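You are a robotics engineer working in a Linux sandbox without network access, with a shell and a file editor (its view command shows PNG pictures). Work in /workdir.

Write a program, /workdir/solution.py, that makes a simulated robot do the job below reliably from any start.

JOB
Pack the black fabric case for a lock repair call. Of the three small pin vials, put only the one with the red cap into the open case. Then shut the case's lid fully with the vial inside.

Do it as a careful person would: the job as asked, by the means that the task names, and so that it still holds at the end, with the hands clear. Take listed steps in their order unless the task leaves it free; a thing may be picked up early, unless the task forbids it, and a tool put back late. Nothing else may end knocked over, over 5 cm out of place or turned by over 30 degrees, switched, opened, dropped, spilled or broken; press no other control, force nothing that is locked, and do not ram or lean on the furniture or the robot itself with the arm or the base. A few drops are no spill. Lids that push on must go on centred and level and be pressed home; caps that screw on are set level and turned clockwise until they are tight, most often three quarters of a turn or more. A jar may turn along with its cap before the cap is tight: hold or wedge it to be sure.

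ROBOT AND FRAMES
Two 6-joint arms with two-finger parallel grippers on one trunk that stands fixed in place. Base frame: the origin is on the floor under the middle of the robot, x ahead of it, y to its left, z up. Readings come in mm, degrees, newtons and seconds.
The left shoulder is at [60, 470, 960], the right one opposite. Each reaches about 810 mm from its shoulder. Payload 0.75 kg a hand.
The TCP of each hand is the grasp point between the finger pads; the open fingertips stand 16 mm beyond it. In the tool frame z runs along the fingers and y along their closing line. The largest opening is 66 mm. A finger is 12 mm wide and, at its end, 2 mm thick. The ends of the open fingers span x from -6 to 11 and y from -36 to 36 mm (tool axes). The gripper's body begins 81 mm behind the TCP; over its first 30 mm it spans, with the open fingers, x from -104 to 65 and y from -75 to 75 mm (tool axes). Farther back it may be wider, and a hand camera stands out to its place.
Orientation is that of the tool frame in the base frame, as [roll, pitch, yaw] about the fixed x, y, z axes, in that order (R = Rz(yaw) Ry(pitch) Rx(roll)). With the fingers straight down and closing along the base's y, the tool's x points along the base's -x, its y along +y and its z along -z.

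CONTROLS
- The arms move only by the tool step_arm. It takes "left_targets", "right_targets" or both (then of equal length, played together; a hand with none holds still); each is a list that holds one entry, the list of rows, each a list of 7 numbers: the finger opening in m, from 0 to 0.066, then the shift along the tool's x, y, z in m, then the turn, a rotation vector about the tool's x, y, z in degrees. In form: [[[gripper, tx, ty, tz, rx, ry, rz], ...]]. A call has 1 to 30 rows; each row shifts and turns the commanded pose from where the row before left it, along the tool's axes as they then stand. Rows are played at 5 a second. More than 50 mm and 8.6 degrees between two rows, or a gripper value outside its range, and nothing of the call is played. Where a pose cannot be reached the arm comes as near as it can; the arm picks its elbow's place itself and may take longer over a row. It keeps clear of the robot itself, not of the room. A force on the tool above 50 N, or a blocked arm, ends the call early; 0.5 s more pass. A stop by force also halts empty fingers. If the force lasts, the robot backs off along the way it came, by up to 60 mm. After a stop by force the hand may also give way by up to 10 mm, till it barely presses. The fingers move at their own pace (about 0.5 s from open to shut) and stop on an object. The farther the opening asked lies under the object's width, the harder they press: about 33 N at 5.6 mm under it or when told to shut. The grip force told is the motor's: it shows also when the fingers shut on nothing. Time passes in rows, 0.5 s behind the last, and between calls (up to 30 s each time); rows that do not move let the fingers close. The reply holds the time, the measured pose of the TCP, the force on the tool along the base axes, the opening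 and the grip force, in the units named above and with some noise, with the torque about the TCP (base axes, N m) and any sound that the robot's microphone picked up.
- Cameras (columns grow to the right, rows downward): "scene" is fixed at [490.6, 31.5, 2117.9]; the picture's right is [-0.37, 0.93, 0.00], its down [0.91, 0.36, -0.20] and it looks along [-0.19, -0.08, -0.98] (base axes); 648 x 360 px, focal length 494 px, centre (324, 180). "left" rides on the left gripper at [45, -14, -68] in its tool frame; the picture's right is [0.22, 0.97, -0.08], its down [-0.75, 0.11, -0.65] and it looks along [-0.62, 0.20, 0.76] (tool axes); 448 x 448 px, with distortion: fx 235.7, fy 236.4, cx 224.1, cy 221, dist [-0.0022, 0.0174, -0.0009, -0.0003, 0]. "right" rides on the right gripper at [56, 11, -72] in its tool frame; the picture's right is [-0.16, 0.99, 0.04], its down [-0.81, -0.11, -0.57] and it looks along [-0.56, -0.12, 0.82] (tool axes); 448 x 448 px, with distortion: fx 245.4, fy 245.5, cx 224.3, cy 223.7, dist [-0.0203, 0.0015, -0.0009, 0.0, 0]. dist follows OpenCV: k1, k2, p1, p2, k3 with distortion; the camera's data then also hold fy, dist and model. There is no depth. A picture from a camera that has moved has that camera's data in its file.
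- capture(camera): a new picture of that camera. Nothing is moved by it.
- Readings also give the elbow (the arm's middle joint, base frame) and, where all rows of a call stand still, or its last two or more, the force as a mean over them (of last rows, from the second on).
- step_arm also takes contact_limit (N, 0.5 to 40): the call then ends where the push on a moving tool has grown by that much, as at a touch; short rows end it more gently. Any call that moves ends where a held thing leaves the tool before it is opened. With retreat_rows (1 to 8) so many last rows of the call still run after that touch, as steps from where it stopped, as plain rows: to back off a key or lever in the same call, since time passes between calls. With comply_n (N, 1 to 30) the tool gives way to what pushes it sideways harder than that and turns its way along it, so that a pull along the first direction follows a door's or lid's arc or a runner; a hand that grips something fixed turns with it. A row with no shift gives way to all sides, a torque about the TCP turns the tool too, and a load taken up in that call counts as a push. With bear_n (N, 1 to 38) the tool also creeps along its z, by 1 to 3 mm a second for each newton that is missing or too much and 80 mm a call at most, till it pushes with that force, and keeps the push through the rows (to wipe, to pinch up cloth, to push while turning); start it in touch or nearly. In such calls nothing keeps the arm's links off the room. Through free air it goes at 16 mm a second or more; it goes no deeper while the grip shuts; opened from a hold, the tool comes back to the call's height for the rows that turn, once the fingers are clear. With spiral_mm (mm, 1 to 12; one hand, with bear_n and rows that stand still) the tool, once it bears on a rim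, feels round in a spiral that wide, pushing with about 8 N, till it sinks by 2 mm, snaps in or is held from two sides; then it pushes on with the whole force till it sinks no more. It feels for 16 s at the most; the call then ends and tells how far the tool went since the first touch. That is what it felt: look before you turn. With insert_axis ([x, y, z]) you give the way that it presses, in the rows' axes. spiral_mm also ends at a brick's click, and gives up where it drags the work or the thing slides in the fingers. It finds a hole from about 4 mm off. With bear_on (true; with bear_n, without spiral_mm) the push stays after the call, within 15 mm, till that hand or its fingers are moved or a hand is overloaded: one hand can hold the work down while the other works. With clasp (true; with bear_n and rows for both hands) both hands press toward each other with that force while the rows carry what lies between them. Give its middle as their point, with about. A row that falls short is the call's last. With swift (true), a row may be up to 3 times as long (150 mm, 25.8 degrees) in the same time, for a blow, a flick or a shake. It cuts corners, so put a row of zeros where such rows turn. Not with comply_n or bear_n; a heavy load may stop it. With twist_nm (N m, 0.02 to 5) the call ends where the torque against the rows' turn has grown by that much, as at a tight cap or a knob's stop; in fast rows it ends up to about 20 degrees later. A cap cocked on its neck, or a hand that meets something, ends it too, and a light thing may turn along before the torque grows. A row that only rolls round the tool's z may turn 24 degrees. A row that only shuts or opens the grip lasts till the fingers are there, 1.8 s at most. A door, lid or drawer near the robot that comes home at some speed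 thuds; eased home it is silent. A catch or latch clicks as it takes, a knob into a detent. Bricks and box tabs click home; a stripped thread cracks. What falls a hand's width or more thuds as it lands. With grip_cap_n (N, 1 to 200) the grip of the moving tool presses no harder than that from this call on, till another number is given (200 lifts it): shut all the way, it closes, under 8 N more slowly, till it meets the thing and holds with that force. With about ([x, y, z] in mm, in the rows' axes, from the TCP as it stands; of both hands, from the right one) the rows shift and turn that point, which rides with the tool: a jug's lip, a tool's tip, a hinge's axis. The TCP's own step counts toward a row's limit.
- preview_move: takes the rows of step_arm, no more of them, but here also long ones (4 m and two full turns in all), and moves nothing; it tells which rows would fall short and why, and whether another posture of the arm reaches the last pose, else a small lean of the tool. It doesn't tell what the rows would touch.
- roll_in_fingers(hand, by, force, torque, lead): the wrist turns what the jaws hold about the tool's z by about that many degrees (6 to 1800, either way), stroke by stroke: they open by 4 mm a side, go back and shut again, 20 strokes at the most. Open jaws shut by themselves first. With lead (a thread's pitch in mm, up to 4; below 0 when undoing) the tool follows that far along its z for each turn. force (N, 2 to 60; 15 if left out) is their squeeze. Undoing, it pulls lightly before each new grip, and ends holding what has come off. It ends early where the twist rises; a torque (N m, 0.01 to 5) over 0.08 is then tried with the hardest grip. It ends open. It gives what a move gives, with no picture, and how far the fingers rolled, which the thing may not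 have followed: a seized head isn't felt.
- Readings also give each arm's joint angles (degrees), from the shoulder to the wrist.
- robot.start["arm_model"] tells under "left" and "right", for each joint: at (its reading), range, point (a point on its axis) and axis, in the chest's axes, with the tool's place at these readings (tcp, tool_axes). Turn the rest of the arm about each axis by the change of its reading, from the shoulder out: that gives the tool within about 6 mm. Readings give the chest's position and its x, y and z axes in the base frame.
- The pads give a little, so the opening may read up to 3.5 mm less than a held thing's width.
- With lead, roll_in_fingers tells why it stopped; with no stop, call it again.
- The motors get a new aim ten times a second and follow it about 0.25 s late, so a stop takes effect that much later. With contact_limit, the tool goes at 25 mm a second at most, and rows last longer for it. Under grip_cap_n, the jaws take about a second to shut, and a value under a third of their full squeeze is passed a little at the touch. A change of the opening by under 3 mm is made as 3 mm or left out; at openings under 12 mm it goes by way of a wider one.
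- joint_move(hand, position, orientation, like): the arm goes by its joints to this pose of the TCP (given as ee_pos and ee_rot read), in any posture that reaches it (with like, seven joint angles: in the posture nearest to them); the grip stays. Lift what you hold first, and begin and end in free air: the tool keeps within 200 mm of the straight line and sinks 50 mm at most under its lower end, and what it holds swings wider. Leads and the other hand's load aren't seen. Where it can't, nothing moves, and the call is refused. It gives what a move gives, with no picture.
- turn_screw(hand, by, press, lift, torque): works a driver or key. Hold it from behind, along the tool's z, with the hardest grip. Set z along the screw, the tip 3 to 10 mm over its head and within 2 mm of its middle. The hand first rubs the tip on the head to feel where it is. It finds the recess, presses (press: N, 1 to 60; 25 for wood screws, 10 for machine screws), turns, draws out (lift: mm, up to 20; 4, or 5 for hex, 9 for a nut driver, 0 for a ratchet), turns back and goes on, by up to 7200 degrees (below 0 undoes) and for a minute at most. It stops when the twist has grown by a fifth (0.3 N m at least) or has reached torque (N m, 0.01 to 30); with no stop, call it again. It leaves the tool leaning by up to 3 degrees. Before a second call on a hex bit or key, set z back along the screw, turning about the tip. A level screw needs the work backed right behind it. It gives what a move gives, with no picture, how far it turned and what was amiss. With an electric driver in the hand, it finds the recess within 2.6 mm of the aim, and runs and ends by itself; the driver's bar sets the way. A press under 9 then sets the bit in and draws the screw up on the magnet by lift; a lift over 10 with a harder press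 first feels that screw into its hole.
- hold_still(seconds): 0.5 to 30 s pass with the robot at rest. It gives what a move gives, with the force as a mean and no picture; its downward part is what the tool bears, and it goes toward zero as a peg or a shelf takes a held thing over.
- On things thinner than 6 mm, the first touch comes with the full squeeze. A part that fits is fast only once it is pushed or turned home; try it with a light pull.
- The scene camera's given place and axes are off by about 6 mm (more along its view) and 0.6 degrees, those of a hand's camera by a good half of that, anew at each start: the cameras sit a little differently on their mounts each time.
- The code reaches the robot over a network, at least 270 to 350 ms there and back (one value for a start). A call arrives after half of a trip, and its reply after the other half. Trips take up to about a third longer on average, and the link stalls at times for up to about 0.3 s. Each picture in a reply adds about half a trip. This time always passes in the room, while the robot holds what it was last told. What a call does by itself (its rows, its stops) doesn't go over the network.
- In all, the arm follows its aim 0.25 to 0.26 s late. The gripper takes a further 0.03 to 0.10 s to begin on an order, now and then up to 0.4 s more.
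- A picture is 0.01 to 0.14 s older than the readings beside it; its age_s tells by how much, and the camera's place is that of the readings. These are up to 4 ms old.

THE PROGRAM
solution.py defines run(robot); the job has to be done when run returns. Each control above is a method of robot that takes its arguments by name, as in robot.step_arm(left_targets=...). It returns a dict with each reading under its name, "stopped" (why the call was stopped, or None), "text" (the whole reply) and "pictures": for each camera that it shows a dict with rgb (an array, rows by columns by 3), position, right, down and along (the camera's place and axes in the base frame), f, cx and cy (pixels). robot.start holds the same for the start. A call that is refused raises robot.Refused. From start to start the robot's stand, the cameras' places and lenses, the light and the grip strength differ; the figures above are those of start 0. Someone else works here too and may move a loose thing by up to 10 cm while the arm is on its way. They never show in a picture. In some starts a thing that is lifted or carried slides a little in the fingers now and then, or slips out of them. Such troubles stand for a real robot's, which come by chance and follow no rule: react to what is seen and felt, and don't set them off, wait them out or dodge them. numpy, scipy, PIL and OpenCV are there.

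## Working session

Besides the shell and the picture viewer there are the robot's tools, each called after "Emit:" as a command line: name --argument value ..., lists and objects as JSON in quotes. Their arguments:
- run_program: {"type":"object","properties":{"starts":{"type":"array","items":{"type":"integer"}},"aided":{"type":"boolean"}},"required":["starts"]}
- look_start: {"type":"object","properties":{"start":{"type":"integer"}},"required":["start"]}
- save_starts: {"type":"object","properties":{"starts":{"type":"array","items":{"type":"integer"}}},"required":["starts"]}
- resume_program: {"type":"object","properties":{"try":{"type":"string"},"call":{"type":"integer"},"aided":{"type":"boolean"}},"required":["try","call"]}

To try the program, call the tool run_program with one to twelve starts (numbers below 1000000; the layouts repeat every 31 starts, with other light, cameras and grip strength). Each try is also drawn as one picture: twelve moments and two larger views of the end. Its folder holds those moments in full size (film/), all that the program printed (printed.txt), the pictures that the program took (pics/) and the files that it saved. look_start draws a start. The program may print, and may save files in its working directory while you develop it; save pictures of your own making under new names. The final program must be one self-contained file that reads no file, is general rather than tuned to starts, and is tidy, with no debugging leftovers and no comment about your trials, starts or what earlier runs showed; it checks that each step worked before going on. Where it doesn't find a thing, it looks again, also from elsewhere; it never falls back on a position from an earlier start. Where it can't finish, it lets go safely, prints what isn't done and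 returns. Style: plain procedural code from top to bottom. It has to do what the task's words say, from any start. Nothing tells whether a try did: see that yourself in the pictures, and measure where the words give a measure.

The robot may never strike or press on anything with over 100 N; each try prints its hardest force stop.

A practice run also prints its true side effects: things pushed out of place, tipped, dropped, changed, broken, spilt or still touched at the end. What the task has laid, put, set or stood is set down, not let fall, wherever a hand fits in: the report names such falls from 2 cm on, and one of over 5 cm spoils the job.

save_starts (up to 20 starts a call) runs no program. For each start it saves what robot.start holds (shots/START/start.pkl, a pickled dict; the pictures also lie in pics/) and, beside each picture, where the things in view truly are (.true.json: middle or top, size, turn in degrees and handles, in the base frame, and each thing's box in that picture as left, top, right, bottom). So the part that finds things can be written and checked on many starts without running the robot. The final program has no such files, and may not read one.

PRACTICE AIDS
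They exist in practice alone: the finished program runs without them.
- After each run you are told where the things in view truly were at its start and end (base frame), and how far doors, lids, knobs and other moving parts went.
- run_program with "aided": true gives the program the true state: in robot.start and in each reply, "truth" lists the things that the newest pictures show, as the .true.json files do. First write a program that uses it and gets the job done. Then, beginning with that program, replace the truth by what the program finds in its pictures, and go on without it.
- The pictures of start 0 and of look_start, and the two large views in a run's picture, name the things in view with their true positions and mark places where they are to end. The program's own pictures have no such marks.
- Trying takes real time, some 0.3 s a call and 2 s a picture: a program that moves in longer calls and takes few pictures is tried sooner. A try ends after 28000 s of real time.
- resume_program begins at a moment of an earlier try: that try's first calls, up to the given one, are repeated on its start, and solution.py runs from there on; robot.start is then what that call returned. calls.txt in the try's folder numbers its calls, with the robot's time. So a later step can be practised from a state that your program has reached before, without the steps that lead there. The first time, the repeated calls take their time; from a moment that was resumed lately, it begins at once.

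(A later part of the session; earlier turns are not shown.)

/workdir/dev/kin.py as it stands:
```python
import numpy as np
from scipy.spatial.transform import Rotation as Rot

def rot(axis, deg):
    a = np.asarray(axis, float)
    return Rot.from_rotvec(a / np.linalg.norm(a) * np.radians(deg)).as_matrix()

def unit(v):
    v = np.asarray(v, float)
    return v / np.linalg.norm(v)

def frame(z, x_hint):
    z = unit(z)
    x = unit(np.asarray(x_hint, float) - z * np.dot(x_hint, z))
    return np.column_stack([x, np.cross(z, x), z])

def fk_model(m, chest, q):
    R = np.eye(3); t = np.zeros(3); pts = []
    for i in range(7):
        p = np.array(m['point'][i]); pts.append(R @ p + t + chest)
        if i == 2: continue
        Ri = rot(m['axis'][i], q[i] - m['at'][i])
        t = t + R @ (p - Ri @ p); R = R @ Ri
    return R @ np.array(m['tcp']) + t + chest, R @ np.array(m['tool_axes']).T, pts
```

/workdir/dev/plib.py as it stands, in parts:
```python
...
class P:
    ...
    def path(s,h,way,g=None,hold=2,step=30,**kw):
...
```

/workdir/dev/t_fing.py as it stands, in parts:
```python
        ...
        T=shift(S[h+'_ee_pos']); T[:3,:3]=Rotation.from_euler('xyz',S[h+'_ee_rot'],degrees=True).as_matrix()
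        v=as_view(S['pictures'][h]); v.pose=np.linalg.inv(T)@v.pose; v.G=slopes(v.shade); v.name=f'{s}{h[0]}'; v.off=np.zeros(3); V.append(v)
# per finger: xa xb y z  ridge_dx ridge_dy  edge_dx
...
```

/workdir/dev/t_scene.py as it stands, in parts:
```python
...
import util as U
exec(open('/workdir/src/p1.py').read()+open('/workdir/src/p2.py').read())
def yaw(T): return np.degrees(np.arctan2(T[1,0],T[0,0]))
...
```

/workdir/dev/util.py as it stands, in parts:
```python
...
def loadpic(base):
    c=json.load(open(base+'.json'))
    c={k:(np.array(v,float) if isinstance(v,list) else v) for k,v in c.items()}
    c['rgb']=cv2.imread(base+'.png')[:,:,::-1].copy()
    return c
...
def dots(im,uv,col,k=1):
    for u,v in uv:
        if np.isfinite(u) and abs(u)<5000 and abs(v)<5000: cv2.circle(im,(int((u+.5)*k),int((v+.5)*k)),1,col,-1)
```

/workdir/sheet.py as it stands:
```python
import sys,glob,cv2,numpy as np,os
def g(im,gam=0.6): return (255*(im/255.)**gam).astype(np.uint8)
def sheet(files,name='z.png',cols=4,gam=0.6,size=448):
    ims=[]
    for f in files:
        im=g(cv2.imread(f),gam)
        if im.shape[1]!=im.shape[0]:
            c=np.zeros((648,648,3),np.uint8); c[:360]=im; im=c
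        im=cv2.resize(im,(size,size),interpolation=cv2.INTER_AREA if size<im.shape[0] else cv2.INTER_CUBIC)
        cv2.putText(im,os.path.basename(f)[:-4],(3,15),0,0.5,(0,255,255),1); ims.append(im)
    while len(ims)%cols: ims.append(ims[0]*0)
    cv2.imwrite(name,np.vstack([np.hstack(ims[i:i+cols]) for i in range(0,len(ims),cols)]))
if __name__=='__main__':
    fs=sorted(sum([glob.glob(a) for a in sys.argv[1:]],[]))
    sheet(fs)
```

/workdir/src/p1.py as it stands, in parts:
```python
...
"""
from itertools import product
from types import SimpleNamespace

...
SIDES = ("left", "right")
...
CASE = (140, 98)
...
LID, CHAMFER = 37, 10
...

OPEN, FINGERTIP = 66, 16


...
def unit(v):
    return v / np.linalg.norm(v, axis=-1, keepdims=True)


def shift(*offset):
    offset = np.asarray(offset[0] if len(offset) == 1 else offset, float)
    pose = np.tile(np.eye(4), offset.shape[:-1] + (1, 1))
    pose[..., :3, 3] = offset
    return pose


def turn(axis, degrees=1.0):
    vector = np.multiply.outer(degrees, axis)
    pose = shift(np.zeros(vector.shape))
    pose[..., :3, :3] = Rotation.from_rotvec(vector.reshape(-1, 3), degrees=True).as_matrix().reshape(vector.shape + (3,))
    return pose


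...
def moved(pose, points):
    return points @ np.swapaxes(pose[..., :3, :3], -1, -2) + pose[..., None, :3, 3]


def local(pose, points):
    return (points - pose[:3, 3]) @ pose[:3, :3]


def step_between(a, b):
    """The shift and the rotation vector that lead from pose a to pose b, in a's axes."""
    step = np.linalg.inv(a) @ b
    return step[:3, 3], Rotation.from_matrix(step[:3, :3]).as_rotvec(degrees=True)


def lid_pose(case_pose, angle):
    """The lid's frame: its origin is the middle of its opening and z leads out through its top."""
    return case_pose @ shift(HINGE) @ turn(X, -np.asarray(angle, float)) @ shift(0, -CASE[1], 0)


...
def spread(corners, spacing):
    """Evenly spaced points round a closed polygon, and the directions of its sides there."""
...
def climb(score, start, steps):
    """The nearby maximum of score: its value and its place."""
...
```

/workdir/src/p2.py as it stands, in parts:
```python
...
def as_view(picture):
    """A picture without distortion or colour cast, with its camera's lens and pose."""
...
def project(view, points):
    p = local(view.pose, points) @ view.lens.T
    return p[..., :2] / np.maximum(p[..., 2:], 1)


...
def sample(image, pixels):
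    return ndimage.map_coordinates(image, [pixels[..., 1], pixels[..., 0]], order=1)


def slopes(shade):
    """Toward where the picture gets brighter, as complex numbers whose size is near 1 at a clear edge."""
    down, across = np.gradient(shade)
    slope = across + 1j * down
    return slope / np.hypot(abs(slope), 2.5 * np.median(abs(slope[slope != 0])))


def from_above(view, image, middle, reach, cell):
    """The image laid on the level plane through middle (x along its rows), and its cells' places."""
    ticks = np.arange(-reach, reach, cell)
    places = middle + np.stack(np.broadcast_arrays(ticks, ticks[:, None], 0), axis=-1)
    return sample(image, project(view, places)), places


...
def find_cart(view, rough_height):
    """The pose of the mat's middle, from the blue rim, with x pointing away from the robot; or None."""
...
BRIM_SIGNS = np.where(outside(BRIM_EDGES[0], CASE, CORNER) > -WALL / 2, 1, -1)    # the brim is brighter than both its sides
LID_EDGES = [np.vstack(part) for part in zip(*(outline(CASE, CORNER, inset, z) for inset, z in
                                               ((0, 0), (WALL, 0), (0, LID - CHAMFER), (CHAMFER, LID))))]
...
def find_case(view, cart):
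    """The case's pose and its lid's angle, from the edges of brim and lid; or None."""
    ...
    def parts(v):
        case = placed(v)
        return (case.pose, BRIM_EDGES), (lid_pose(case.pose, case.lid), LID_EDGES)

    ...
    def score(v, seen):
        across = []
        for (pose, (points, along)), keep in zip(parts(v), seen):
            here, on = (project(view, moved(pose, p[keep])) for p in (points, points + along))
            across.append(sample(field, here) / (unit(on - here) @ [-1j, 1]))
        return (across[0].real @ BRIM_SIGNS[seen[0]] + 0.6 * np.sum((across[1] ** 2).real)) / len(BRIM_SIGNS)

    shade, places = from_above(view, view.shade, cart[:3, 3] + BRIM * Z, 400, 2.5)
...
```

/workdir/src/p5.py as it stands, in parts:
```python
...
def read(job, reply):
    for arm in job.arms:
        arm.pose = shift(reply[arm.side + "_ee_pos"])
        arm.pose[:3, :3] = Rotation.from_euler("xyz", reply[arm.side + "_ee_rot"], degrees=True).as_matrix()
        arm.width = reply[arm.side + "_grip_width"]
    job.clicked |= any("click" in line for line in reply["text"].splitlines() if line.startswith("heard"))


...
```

View /workdir/start0/pics/000_scene.png

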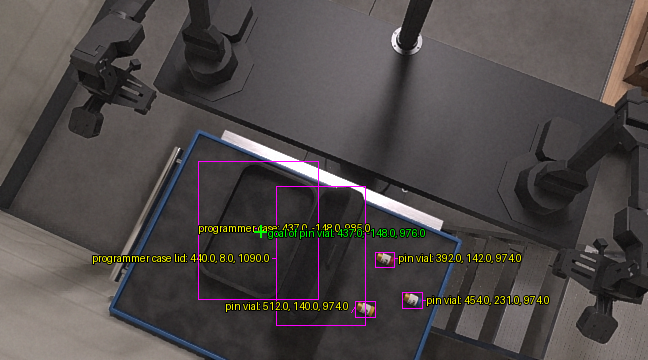

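View /workdir/runs/007_start0/film.png

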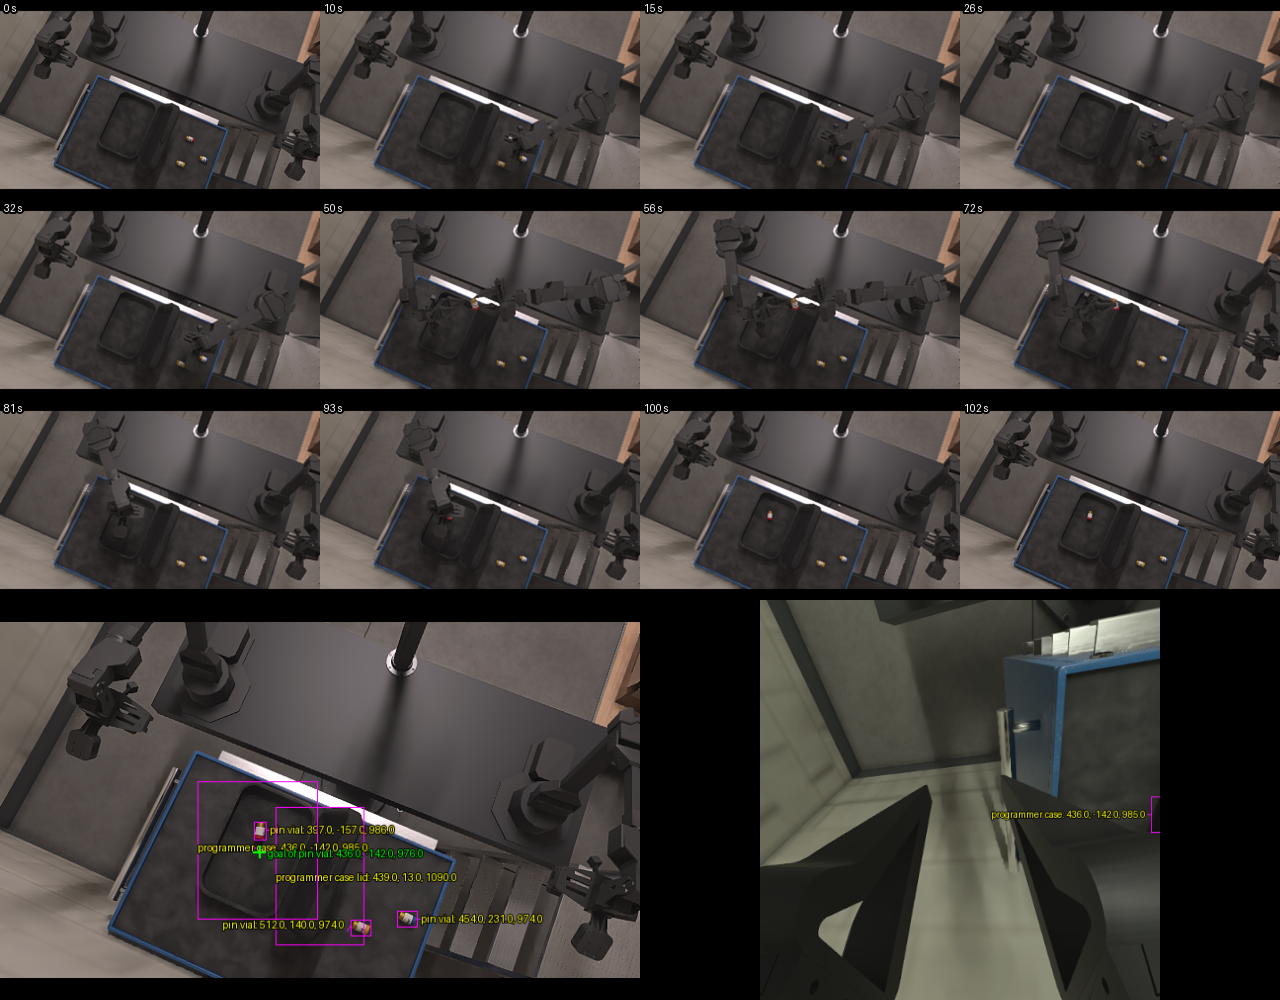

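```bash
cd /workdir; python3 sheet.py 'runs/007_start0/pics/0[0-3]*_[lr]*.png'; ls dev; cat runs/007_start0/printed.txt
```

```text
feas.py
fing.pkl
footer.py
kin.py
lag.py
lg.py
ov.py
plib.py
probe1.py
probe2.py
probe3.py
probe4.py
rect.py
t_fing.py
t_fing2.py
t_geo.py
t_plan.py
t_scan.py
t_scene.py
t_vial.py
t_vial2.py
tips.py
util.py
```

View /workdir/z.png

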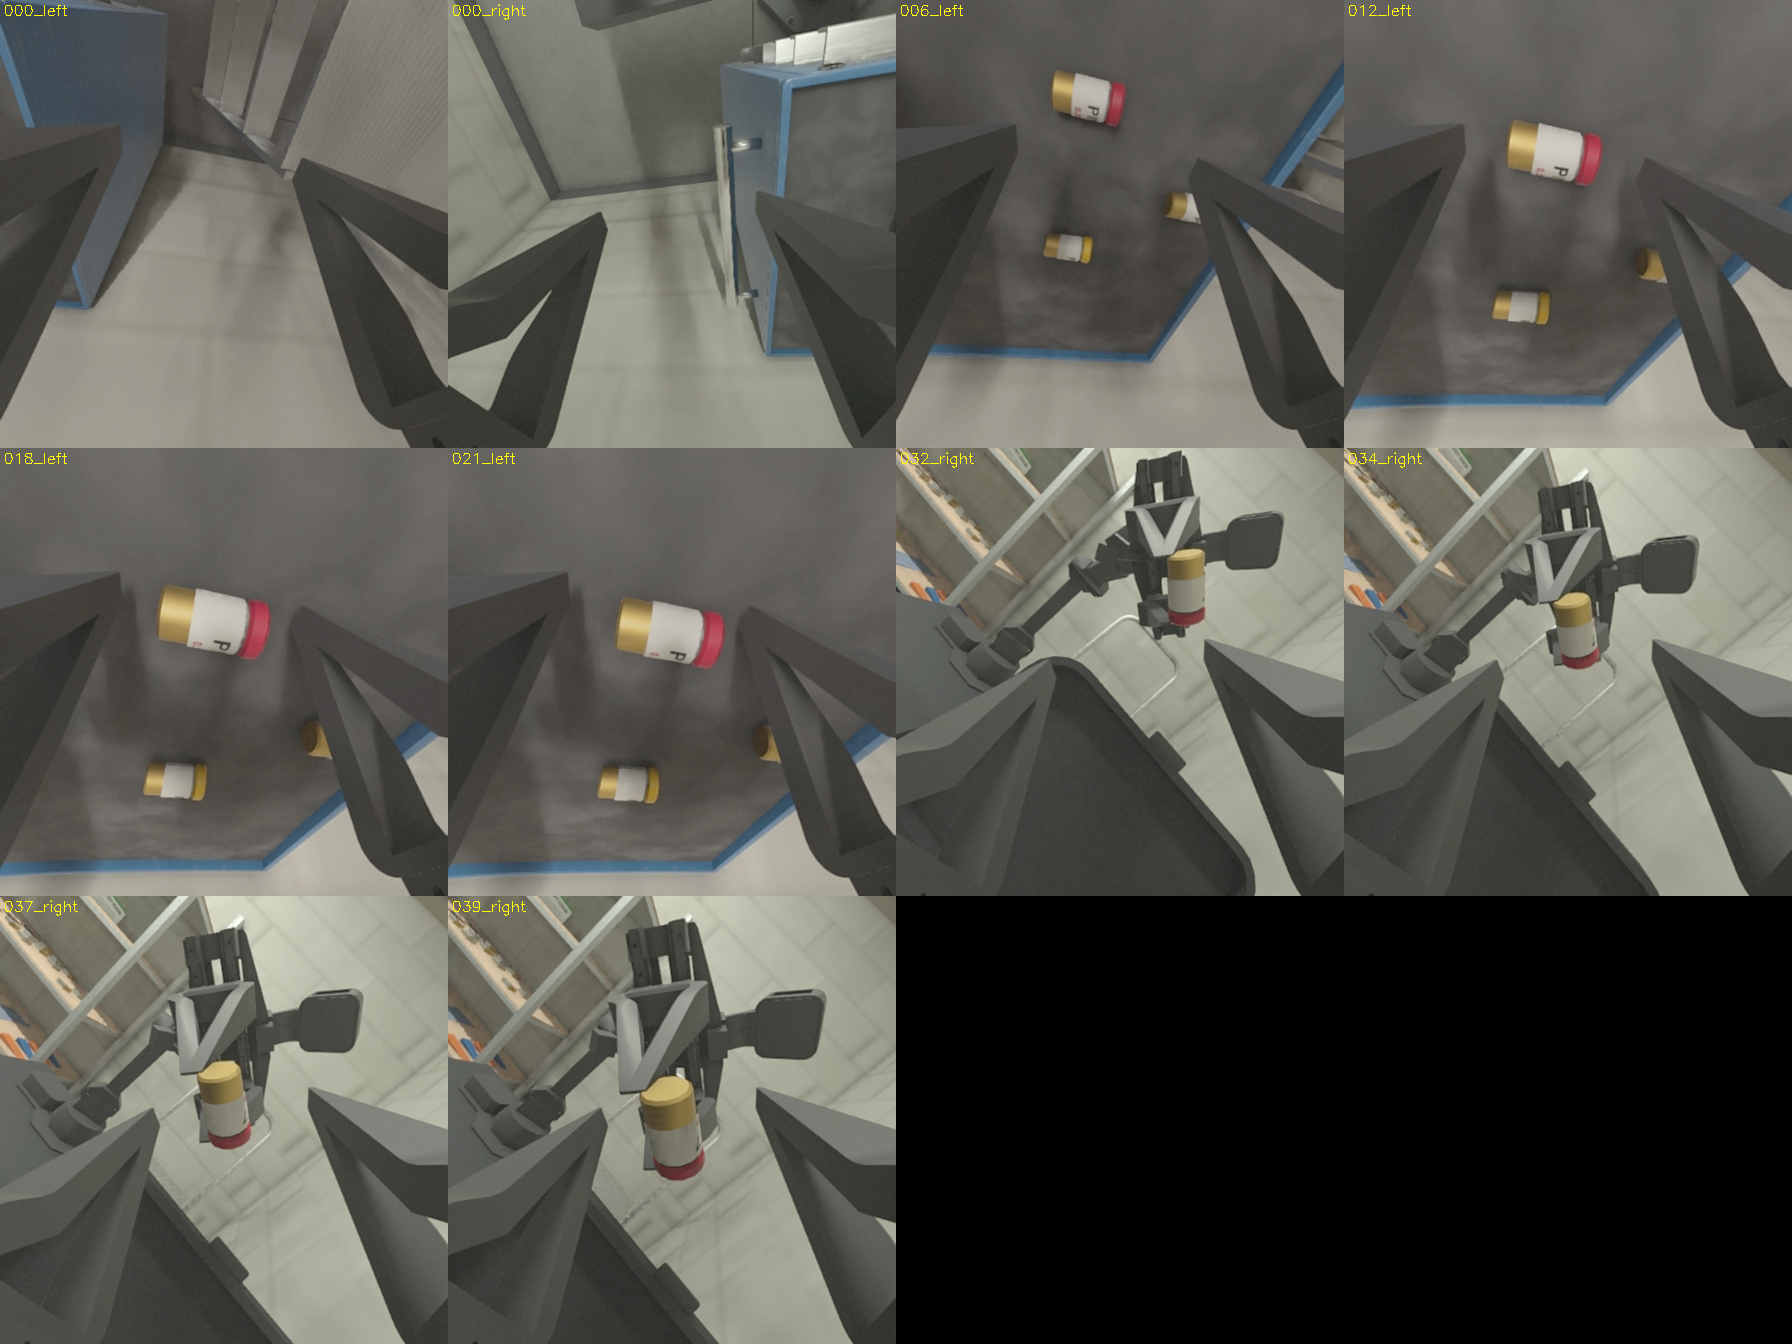

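```bash
cd /workdir; cat dev/t_fing2.py; cat dev/t_plan.py; nproc; free -g
```

```text
import sys; sys.path.insert(0,'/workdir/dev')
from t_fing import *
for v in V:
    v.shade=np.log(cv2.GaussianBlur(v.rgb.max(axis=2),(0,0),0.8)+8); v.G=slopes(v.shade)
M=np.array([[7.5,-3,34,20,.2,.46,.2]]*2)
P,A=segs(M)
for v in V:
    G2=ndimage.gaussian_filter(v.G,2)
    st=[a*v.pose[:3,0]+b*v.pose[:3,1]+c*v.pose[:3,2] for a in np.arange(-8,9,2) for b in np.arange(-8,9,2) for c in (-8,-4,0,4,8)]
    st.sort(key=lambda o:-score(v,o,P,A,G2))
    v.sc,v.off=max((climb(lambda o:score(v,o,P,A,v.G),o,[1,1,1]) for o in st[:5]),key=lambda b:b[0])
    h,n=pr(v,v.off,P,A); t=np.arange(-4,4.1,.2); gy,gx=np.gradient(v.shade)
    q=h[:,None]+n[:,None]*t[:,None]; g=sample(gx,q)*n[:,:1]+sample(gy,q)*n[:,1:]
    k=g.argmax(1); v.pt=q[np.arange(len(k)),k]; v.w=(g.max(1)>0.08)*1.
print(np.round(np.percentile([v.sc for v in V],[0,10,25,50]),2))
W=[v for v in V if v.sc>0.75]; print(len(W))
def res(x):
    m=np.tile(x[:7],(2,1)); P,A=segs(m); r=[]
    for i,v in enumerate(W):
        o=x[7+3*i:10+3*i]; h,n=pr(v,o,P,A); d=((h-v.pt)*n).sum(1)*v.w/.7; r+=[d/(1+(d/2)**2)**.3/2,o/2.5]
    return np.concatenate(r)
r=least_squares(res,np.concatenate([M[0]]+[v.off for v in W]),method='lm',max_nfev=4000)
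O=r.x[7:].reshape(-1,3); cov=np.linalg.inv(r.jac.T@r.jac)
print(r.x[:7].round(2),np.sqrt(np.diag(cov))[:7].round(2),r.cost,O.mean(0).round(2),O.std(0).round(2),abs(O).max(0).round(1))
for v,o in list(zip(W,O))[:4]: print(v.name,o.round(1))
print([(v.name,v.off.round().tolist(),round(v.sc,2)) for v in V if v.sc<=0.75])
import sys,time,pickle; sys.path.insert(0,'/workdir/dev')
import util as U
exec(''.join(open(f'/workdir/src/p{i}.py').read() for i in (1,2,3,4,5,6)))
class R:
    def capture(s,camera): return s.start
def mk(s):
    r=R(); r.start=pickle.load(open(f'/workdir/shots/{s}/start.pkl','rb')); job=set_up(r); survey(job); return job
def I(x): return np.round(x).astype(int).tolist()
def go(job,arm,goal):
    t=time.time(); w=way_to(job,arm,goal); g=clearance(job,arm,joints_for(arm,w),arm.opening); arm.pose=goal
    return f'[{g[0]:.0f} {g.min():.0f} {g[-1]:.0f} L{np.linalg.norm(np.diff(w[:,:3,3],axis=0),axis=1).sum():.0f} {time.time()-t:.1f}s]'
if __name__=='__main__':
  for s in map(int,sys.argv[1:]) if sys.argv[1:] else range(31):
    job=mk(s); p=plan_pick(job); arm=p.arm; ends=abs(p.grip[2,1])>.9
    out=f'{s} {arm.side} ends={int(ends)} tilt {tilt_of(p.start):.0f} gap {p.gap:.0f} ease {p.ease:.0f} q{I(joints_for(arm,p.start))} '+go(job,arm,p.start)
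    job.holder=arm; job.grip=p.grip; arm.width=job.vial.length if ends else 21; arm.opening=arm.width
    t=time.time(); d=plan_set_down(job,arm,tray_spots(job)); out+=f' direct {None if d is None else round(d.gap)} {time.time()-t:.1f}s'
    if d is None or d.gap<25:
        tk=other_arm(job,arm); t=time.time(); h=plan_hand_over(job,arm,tk); take=h.offer@np.linalg.inv(job.grip)@h.grip
        out+=f'\n   over {I(local(job.case.pose,h.offer[:3,3]))} merit {h.merit:.0f} gap {h.gap:.0f} V{np.degrees(np.arccos(np.clip(h.offer[:3,2]@take[:3,2],-1,1))):.0f} {I(joints_for(arm,h.offer))} {I(joints_for(tk,take))} {time.time()-t:.1f}s '+go(job,arm,h.offer)+go(job,tk,take@shift(-75*Z))
        tk.pose=take; arm.pose=h.offer@shift(-70*Z); job.holder=tk; job.grip=h.grip; tk.width=tk.opening=20; out+=go(job,arm,arm.home); arm=tk
        d=plan_set_down(job,arm,tray_spots(job))
    out+=f'\n   down {I(local(job.case.pose,d.pose[:3,3]))} tilt {tilt_of(d.pose):.0f} gap {d.gap:.0f} {I(joints_for(arm,d.pose))} '+go(job,arm,shift(75*Z)@d.pose)
    print(out,flush=True)
2
               total        used        free      shared  buff/cache   available
Mem:               3           0           3           0           0           3
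Swap:              0           0           0
```

```bash
cd /workdir; cat dev/probe4.py | head -80; ls runs/006_start24/pics runs/006_start29/pics runs/006_start18/pics | grep png | tr '\n' ' '; python3 sheet.py 'runs/006_start*/pics/0[0-9][1-9]*_[lr]*.png' 'runs/006_start*/pics/0[1-9]0*_[lr]*.png'
```

```text
def run(robot):
    a=P(robot); T=robot.start['truth']
    top=[x for x in T if 'top' in x][0]; C=np.array(top['top'])-[0,0,12]; lid=[x for x in T if 'pivot' in x][0]
    Rc=rot([0,0,1],top['yaw']); A=lid['now']
    W=lambda *p: C+Rc@np.array(p,float)
    def gp(ang,x,r=120,n=26):
        t=np.radians(ang); u=np.array([0,-np.cos(t),np.sin(t)]); nn=np.array([0,np.sin(t),np.cos(t)])
        return W(*(np.array([x,98,43])+r*u+n*nn)),Rc@frame([1,0,0],-u)
    h='left' if gp(60,-320)[0][1]>0 else 'right'
    sy=1 if h=='left' else -1
    p,R=gp(A,-215)
    p0,R0=a.cmd[h]
    if top['yaw']>-20:
        mid=np.array([p[0]+20,sy*250,1250.])
        a.path(h,[(mid,rot([0,0,1],-sy*20)@rot([0,1,0],-55)@D)])
        a.path(h,[(p+[0,0,90],R),(p,R)])
    else:
        a.path(h,[(p0+[-60,0,100],rot([0,0,1],-30)@rot([0,1,0],-50)@D),(p+[0,0,60],R),(p,R)])
    a.cap(h)
    def settle(p,R):
        r=a.go(h,p,R,step=10)
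        for i in range(2):
            pm,Rm=pose(r,h); pc,Rcm=a.cmd[h]
            r=a.go(h,pc+0.8*(p-pm),Rot.from_rotvec(0.8*Rot.from_matrix(R@Rm.T).as_rotvec()).as_matrix()@Rcm)
        pm,Rm=pose(r,h); print('settled',np.round(pm-p,1),r[h+'_joint angles']); return a.cmd[h][0]-p
    d=settle(*gp(A,-175)); a.cap(h)
    p,R=gp(A,-126); r=a.go(h,p+d,R,step=8); a.cap(h); a.cap('scene')
    r=a.go(h,p+d,R,g=0.03,hold=3); a.cap(h); print('grip',r[h+'_grip_width'],r[h+'_gripper_force'])
    for angs in ((95,85,70),(60,50,40,30,22)):
        r=a.path(h,[(gp(x,-126)[0]+d,gp(x,-126)[1]) for x in angs],step=6); a.cap(h); s=a.cap('scene')
        print(angs[-1],r[h+'_grip_width'],r[h+'_wrist_force'],r['stopped'],[(x['now'],np.round(Rc.T@(np.array(x['pivot'])-W(0,98,43))).tolist()) for x in s['truth'] if 'pivot' in x])
    p,R=a.cmd[h]
    r=a.go(h,p,R,g=0.066,hold=3); r=a.go(h,p-70*R[:,2],R,step=6,hold=4); print([l for l in r['text'].split('\n') if 'heard' in l]); a.cap(h)
    a.save()
000_left.png 000_right.png 000_scene.png 002_right.png 007_right.png 010_right.png 011_scene.png 013_right.png 016_right.png 017_scene.png 019_right.png 020_scene.png 024_right.png 000_left.png 000_right.png 000_scene.png 004_left.png 009_left.png 011_left.png 012_scene.png 014_left.png 017_left.png 018_scene.png 021_left.png 022_scene.png 026_left.png 000_left.png 000_right.png 000_scene.png 004_right.png 009_right.png 011_right.png 012_scene.png 014_right.png 017_right.png 018_scene.png 020_right.png 021_scene.png 025_right.png 
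```

```bash
cd /workdir; python3 - <<E
from sheet import *
fs=[]
for s in (24,29,18):
    fs+=[f for f in sorted(glob.glob(f'runs/006_start{s}/pics/*_[lr]*.png')) if '000_' not in f]
sheet(fs,cols=7,size=280)
E
cat runs/006_start*/printed.txt | cut -c1-200
```

```text
settled [-0.2  0.1 -0.5] [40.5, -14.5, 0.0, 136.9, -94.0, 83.6, 102.4]
grip 35.0 32.0
70 35.0 [12.4, 8.9, -1.3] None [(70.8, [0.0, -2.0, 0.0])]
22 35.0 [13.9, 5.2, -0.8] None [(37.5, [1.0, -14.0, 2.0])]
[]
settled [-0.2 -2.1 -2.6] [89.0, 4.0, 0.0, 117.5, -89.5, 90.8, 141.0]
grip 29.9 0.0
70 29.9 [-0.4, 14.1, -1.8] None [(110.0, [38.0, -11.0, 0.0])]
22 29.9 [-0.6, 18.0, -0.2] None [(110.0, [38.0, -11.0, 0.0])]
[]
settled [ 0.4  0.4 -2. ] [81.6, 36.4, 0.0, 67.0, -90.5, 87.7, 83.0]
grip 34.6 12.2
70 34.6 [2.2, 5.7, -1.5] None [(76.0, [-0.0, -18.0, -1.0])]
22 33.2 [4.4, 17.1, -3.6] None [(36.9, [9.0, -24.0, -1.0])]
[]
```

View /workdir/z.png

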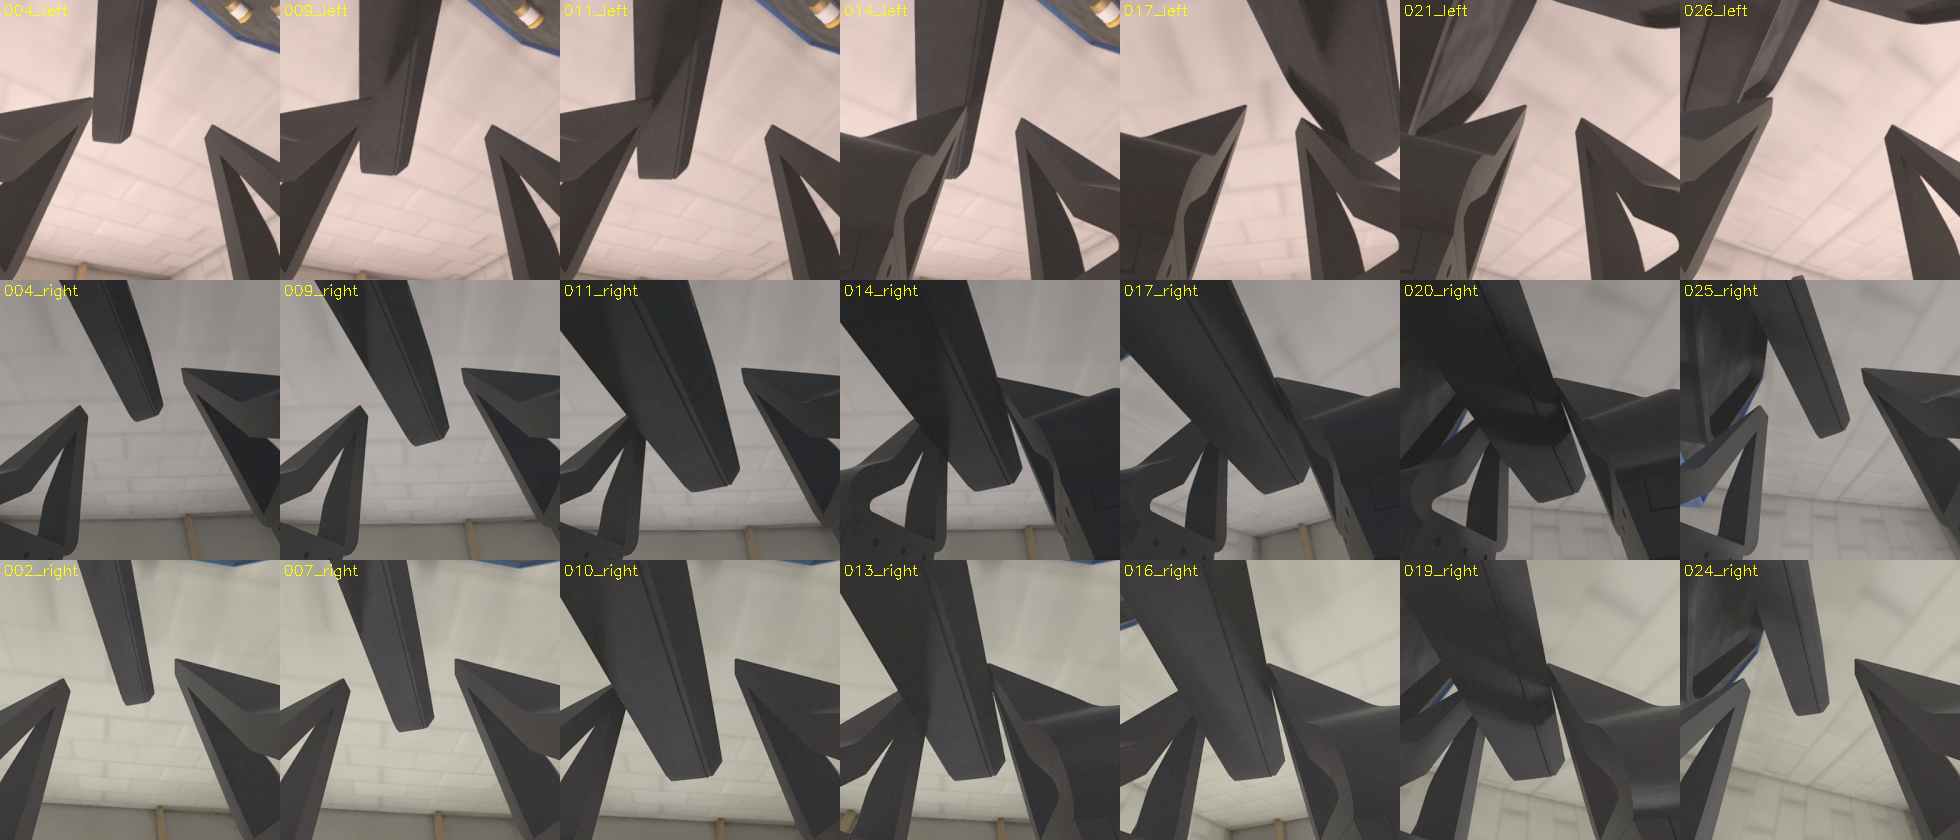

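```bash
cd /workdir; cp -r src dev/src_v1; python3 - <<'E'
import re
def sub(f,a,b,n=1):
    s=open(f).read(); assert a in s,(f,a); open(f,'w').write(s.replace(a,b,n))
sub('src/p1.py','from itertools import product\n','')
sub('src/p1.py','OPEN, FINGERTIP = 66, 16\n','''# The hand, in the tool frame: the ends of the fingers, and where their pads hold a vial.
OPEN, FINGERTIP = 66, 16
TIP_EDGES = (0, 10)
PINCH = np.array([4.5, 0, 6])
''')
sub('src/p2.py','''def from_above(''','''def contrast(field, pixels, along):
    """The slopes on an outline; their real part lies across it and is positive where its inside is the brighter."""
    return sample(field, pixels) / (unit(along) @ [-1j, 1])


def edge_contrast(view, field, points, along):
    pixels = project(view, points)
    return contrast(field, pixels, project(view, points + along) - pixels)


def grid(*ticks):
    return np.stack(np.meshgrid(*ticks), axis=-1).reshape(-1, len(ticks))


def from_above(''')
sub('src/p2.py','''        across = []
        for (pose, (points, along)), keep in zip(parts(v), seen):
            here, on = (project(view, moved(pose, p[keep])) for p in (points, points + along))
            across.append(sample(field, here) / (unit(on - here) @ [-1j, 1]))
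        return (across[0].real @ BRIM_SIGNS[seen[0]] + 0.6 * np.sum((across[1] ** 2).real)) / len(BRIM_SIGNS)
''','''        brim, lid = (edge_contrast(view, field, moved(pose, points[keep]), along[keep] @ pose[:3, :3].T)
                     for (pose, (points, along)), keep in zip(parts(v), seen))
        return (brim.real @ BRIM_SIGNS[seen[0]] + 0.6 * np.sum((lid ** 2).real)) / len(BRIM_SIGNS)
''')
open('src/p2.py','a').write('''
def find_lid(view, guess):
    """The pose of the raised lid, near guess, from its dark shape seen end on; or None."""
    sharp = slopes(view.shade)
    blurred = ndimage.gaussian_filter(sharp, 5)
    pivot = local(guess, view.pose[:3, 3]) * [0, 0, 0] + [np.sign(local(guess, view.pose[:3, 3])[0]) * CASE[0], 0, LID / 2]

    def placed(v):
        return guess @ shift(pivot + v[:3]) @ turn(v[3:]) @ shift(-pivot)

    def score(v, field):
        points = moved(placed(v), LID_EDGES[0])
        pixels = project(view, points[local(view.pose, points)[:, 2] > 20]).astype(np.float32)
        darkness = -contrast(field, *spread(cv2.convexHull(pixels)[:, 0], 4)).real.sum() / 100
        return darkness - 0.01 * np.sum((v / [12, 12, 12, 4, 3, 3]) ** 2) * abs(darkness)

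    guesses = grid([-15, 0, 15], [-20, 0, 20], np.arange(-36, 37, 6.0), [-6, 0, 6], [0], [0])
    steps = [4, 4, 3, 2, 2, 2]
    v = climb(lambda v: score(v, blurred), max(guesses, key=lambda v: score(v, blurred)), steps)[1]
    fit, v = climb(lambda v: score(v, sharp), v, np.multiply(steps, 0.5))
    find_lid.last = fit, v
    return placed(v) if fit > 0.5 else None


def camera_offset(view, field):
    """How far a hand's camera sits from its given place, from the outline of the open fingers.

    The view's pose is in the tool frame.
    """
    corners = np.array([[15.3, 44.2, -9.7], [10.5, 32.4, 15.3], [0.6, 32.4, 15.3], [-7.2, 32.4, -23.7]])
    sides = np.diff(corners, axis=0)
    points = (corners[:-1, None] + sides[:, None] * np.linspace(0.1, 0.9, 14)[:, None]).reshape(-1, 3)
    along = np.repeat(unit(sides), 14, axis=0)
    points, along = np.vstack([points, points * [1, -1, 1]]), np.vstack([along, along * [-1, 1, -1]])

    def score(offset, field):
        darkness = -edge_contrast(view, field, points - offset[..., None, :], along).real.mean(axis=-1)
        return darkness * (1 - 0.0005 * np.sum(offset ** 2, axis=-1))

    guesses = grid(np.arange(-9, 9.1, 1.5), np.arange(-9, 9.1, 1.5), [-8, -4, 0, 4, 8]) @ view.pose[:3, :3].T
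    guesses = guesses[np.argsort(-score(guesses, ndimage.gaussian_filter(field, 2)))[:4]]
    fit, offset = max((climb(lambda offset: score(offset, field), guess, [1, 1, 1]) for guess in guesses), key=lambda found: found[0])
    camera_offset.fit = fit
    return offset

''')
sub('src/p2.py','''    pivot = local(guess, view.pose[:3, 3]) * [0, 0, 0] + [np.sign(local(guess, view.pose[:3, 3])[0]) * CASE[0], 0, LID / 2]''','''    pivot = np.array([np.sign(local(guess, view.pose[:3, 3])[0]) * CASE[0], 0, LID / 2])''')
E
cat > dev/t_cal.py <<'E'
import sys,time,pickle; sys.path.insert(0,'/workdir/dev')
exec(''.join(open(f'/workdir/src/p{i}.py').read() for i in (1,2,3)))
out=[];ims=[]
for s in range(40):
    S=pickle.load(open(f'/workdir/shots/{s}/start.pkl','rb'))
    for h in SIDES:
        T=shift(S[h+'_ee_pos']); T[:3,:3]=Rotation.from_euler('xyz',S[h+'_ee_rot'],degrees=True).as_matrix()
        v=as_view(S['pictures'][h]); v.pose=np.linalg.inv(T)@v.pose
        t=time.time(); o=camera_offset(v,slopes(np.log(cv2.GaussianBlur(v.rgb.max(axis=2),(0,0),0.8)+8))); f=camera_offset.fit
        o2=camera_offset(v,slopes(v.shade)); out.append((f,f'{s}{h[0]}',o,o2,camera_offset.fit,v))
print(time.time()-t)
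O=np.array([o[2] for o in out]); print(O.mean(0),O.std(0))
print([(o[1],o[2].round(1).tolist(),o[3].round(1).tolist(),round(o[0],2),round(o[4],2)) for o in out if np.linalg.norm(o[2]-o[3])>1.5])
out.sort(key=lambda o:o[0])
c=np.array([[15.3, 44.2, -9.7], [10.5, 32.4, 15.3], [0.6, 32.4, 15.3], [-7.2, 32.4, -23.7]])
for f,n,o,_,_,v in out[:12]:
    im=np.clip(255*(v.rgb/255)**.5,0,255).astype(np.uint8)[:,:,::-1].copy()
    for sg in (1,-1): cv2.polylines(im,[np.round(project(v,c*[1,sg,1]-o)).astype(np.int32)],False,(0,255,255),1)
    cv2.putText(im,n+str(o.round(1))+' %.2f'%f,(3,80),0,.6,(0,255,255),2); ims.append(im[60:360])
cv2.imwrite('/workdir/z.png',np.vstack([np.hstack(ims[i:i+4]) for i in range(0,12,4)]))
E
python3 dev/t_cal.py
```

```text
0.07273507118225098
[ 0.34014289  0.86936994 -0.69686319] [2.52365457 2.75453698 3.11615603]
[('2r', [4.2, 3.5, -1.7], [6.9, 6.6, -7.3], np.float64(0.69), np.float64(0.68)), ('4l', [-0.9, 3.8, 4.8], [3.0, -0.6, -2.8], np.float64(0.75), np.float64(0.7)), ('9l', [2.3, 3.4, -4.5], [3.6, 2.3, -6.8], np.float64(0.68), np.float64(0.66)), ('32l', [3.2, 2.3, -3.3], [0.3, 5.5, 3.0], np.float64(0.49), np.float64(0.58)), ('33r', [-2.2, -1.7, -3.6], [1.1, 1.5, -8.9], np.float64(0.78), np.float64(0.73)), ('35r', [-2.0, -1.2, -0.9], [-0.9, 0.3, -4.0], np.float64(0.83), np.float64(0.71))]
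```

View /workdir/z.png

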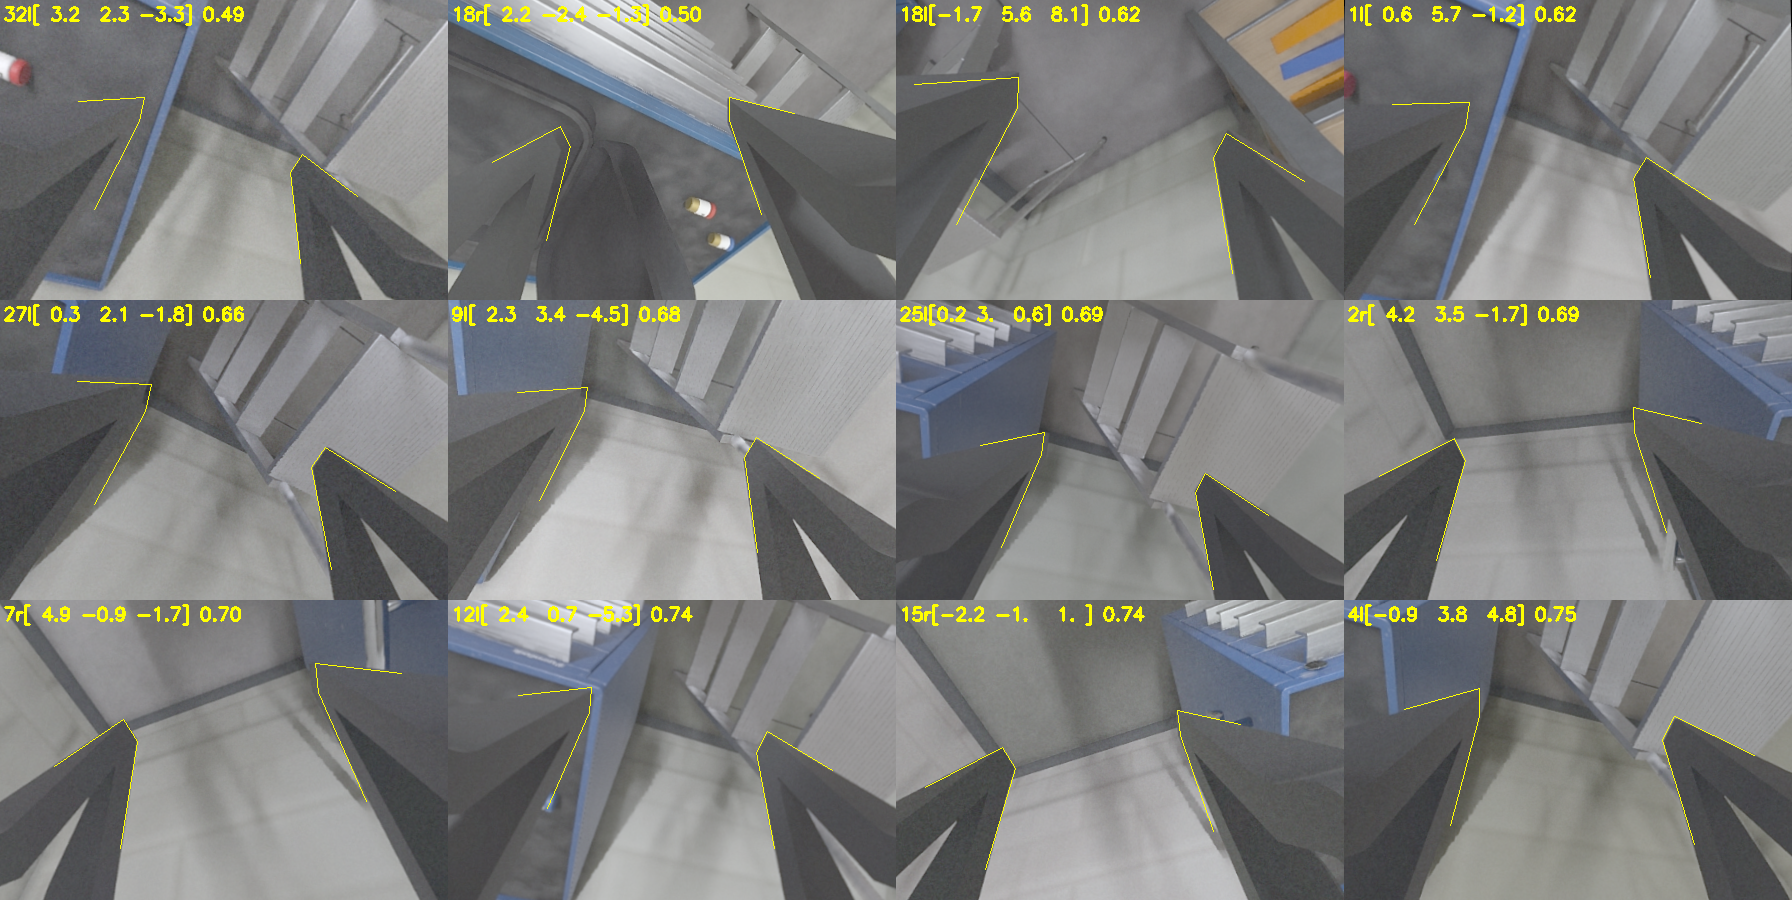

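```bash
cd /workdir; cat > dev/t_lid.py <<'E'
import sys,time,pickle,glob; sys.path.insert(0,'/workdir/dev')
import util as U
exec(''.join(open(f'/workdir/src/p{i}.py').read() for i in (1,2,3)))
ims=[]; rng=np.random.default_rng(0)
for s,names in ((24,('004_left','009_left')),(29,('004_right','009_right')),(18,('002_right','007_right'))):
    d=f'/workdir/runs/006_start{s}/pics/'
    sv=as_view(U.loadpic(d+'000_scene')); cart=find_cart(sv,960); case=find_case(sv,cart)
    for n in names:
        v=as_view(U.loadpic(d+n)); g0=lid_pose(case.pose,case.lid)
        for k in range(4):
            g=g0@shift(rng.uniform(-15,15,3)*(k>0)); t=time.time(); L=find_lid(v,g)
            print(s,n,round(find_lid.last[0],2),local(g0,moved(L,np.array([[-122,-22,18.]]))[0]).round(1),step_between(g0,L)[1].round(1),round(time.time()-t,1))
        im=np.clip(255*(v.rgb/255)**.5,0,255).astype(np.uint8)[:,:,::-1].copy()
        U.dots(im,project(v,moved(g0,LID_EDGES[0])),(0,0,255)); U.dots(im,project(v,moved(L,LID_EDGES[0])),(0,255,255)); ims.append(im[:330])
cv2.imwrite('/workdir/z.png',np.vstack([np.hstack(ims[i::2]) for i in range(2)]))
E
python3 dev/t_lid.py
```

```text
24 004_left 0.62 [-114.4  -35.5   34.1] [ 0.4 -1.5  1.3] 0.1
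24 004_left 0.61 [-120.3  -29.1   34.4] [ 0.5 -1.3 -1.6] 0.1
24 004_left 0.61 [-115.3  -32.8   33.6] [ 0.3 -1.6 -0.3] 0.1
24 004_left 0.57 [-116.3  -32.    33.3] [ 0.3 -1.5  0.6] 0.1
24 009_left 0.54 [-132.2  -26.7   44.4] [ 6.9 -2.   4.2] 0.1
24 009_left 0.77 [-161.3  -10.3   34.2] [ 0.8 -2.4  2. ] 0.2
24 009_left 0.66 [-129.3  -40.8   37.1] [ 0.9 -2.4  0.3] 0.1
24 009_left 0.71 [-145.4  -29.3   36.6] [ 2.2 -2.5  3.4] 0.1
29 004_right 0.55 [-137.5  -40.1   55.5] [ 1.7 -0.3  0.5] 0.1
29 004_right 0.53 [-123.5  -18.4   58.1] [2.5 0.2 1.2] 0.1Traceback (most recent call last):
  File "/workdir/dev/t_lid.py", line 12, in <module>
    print(s,n,round(find_lid.last[0],2),local(g0,moved(L,np.array([[-122,-22,18.]]))[0]).round(1),step_between(g0,L)[1].round(1),round(time.time()-t,1))
                                                 ~~~~~^^^^^^^^^^^^^^^^^^^^^^^^^^^^^^
  File "<string>", line 69, in moved
TypeError: 'NoneType' object is not subscriptable
```

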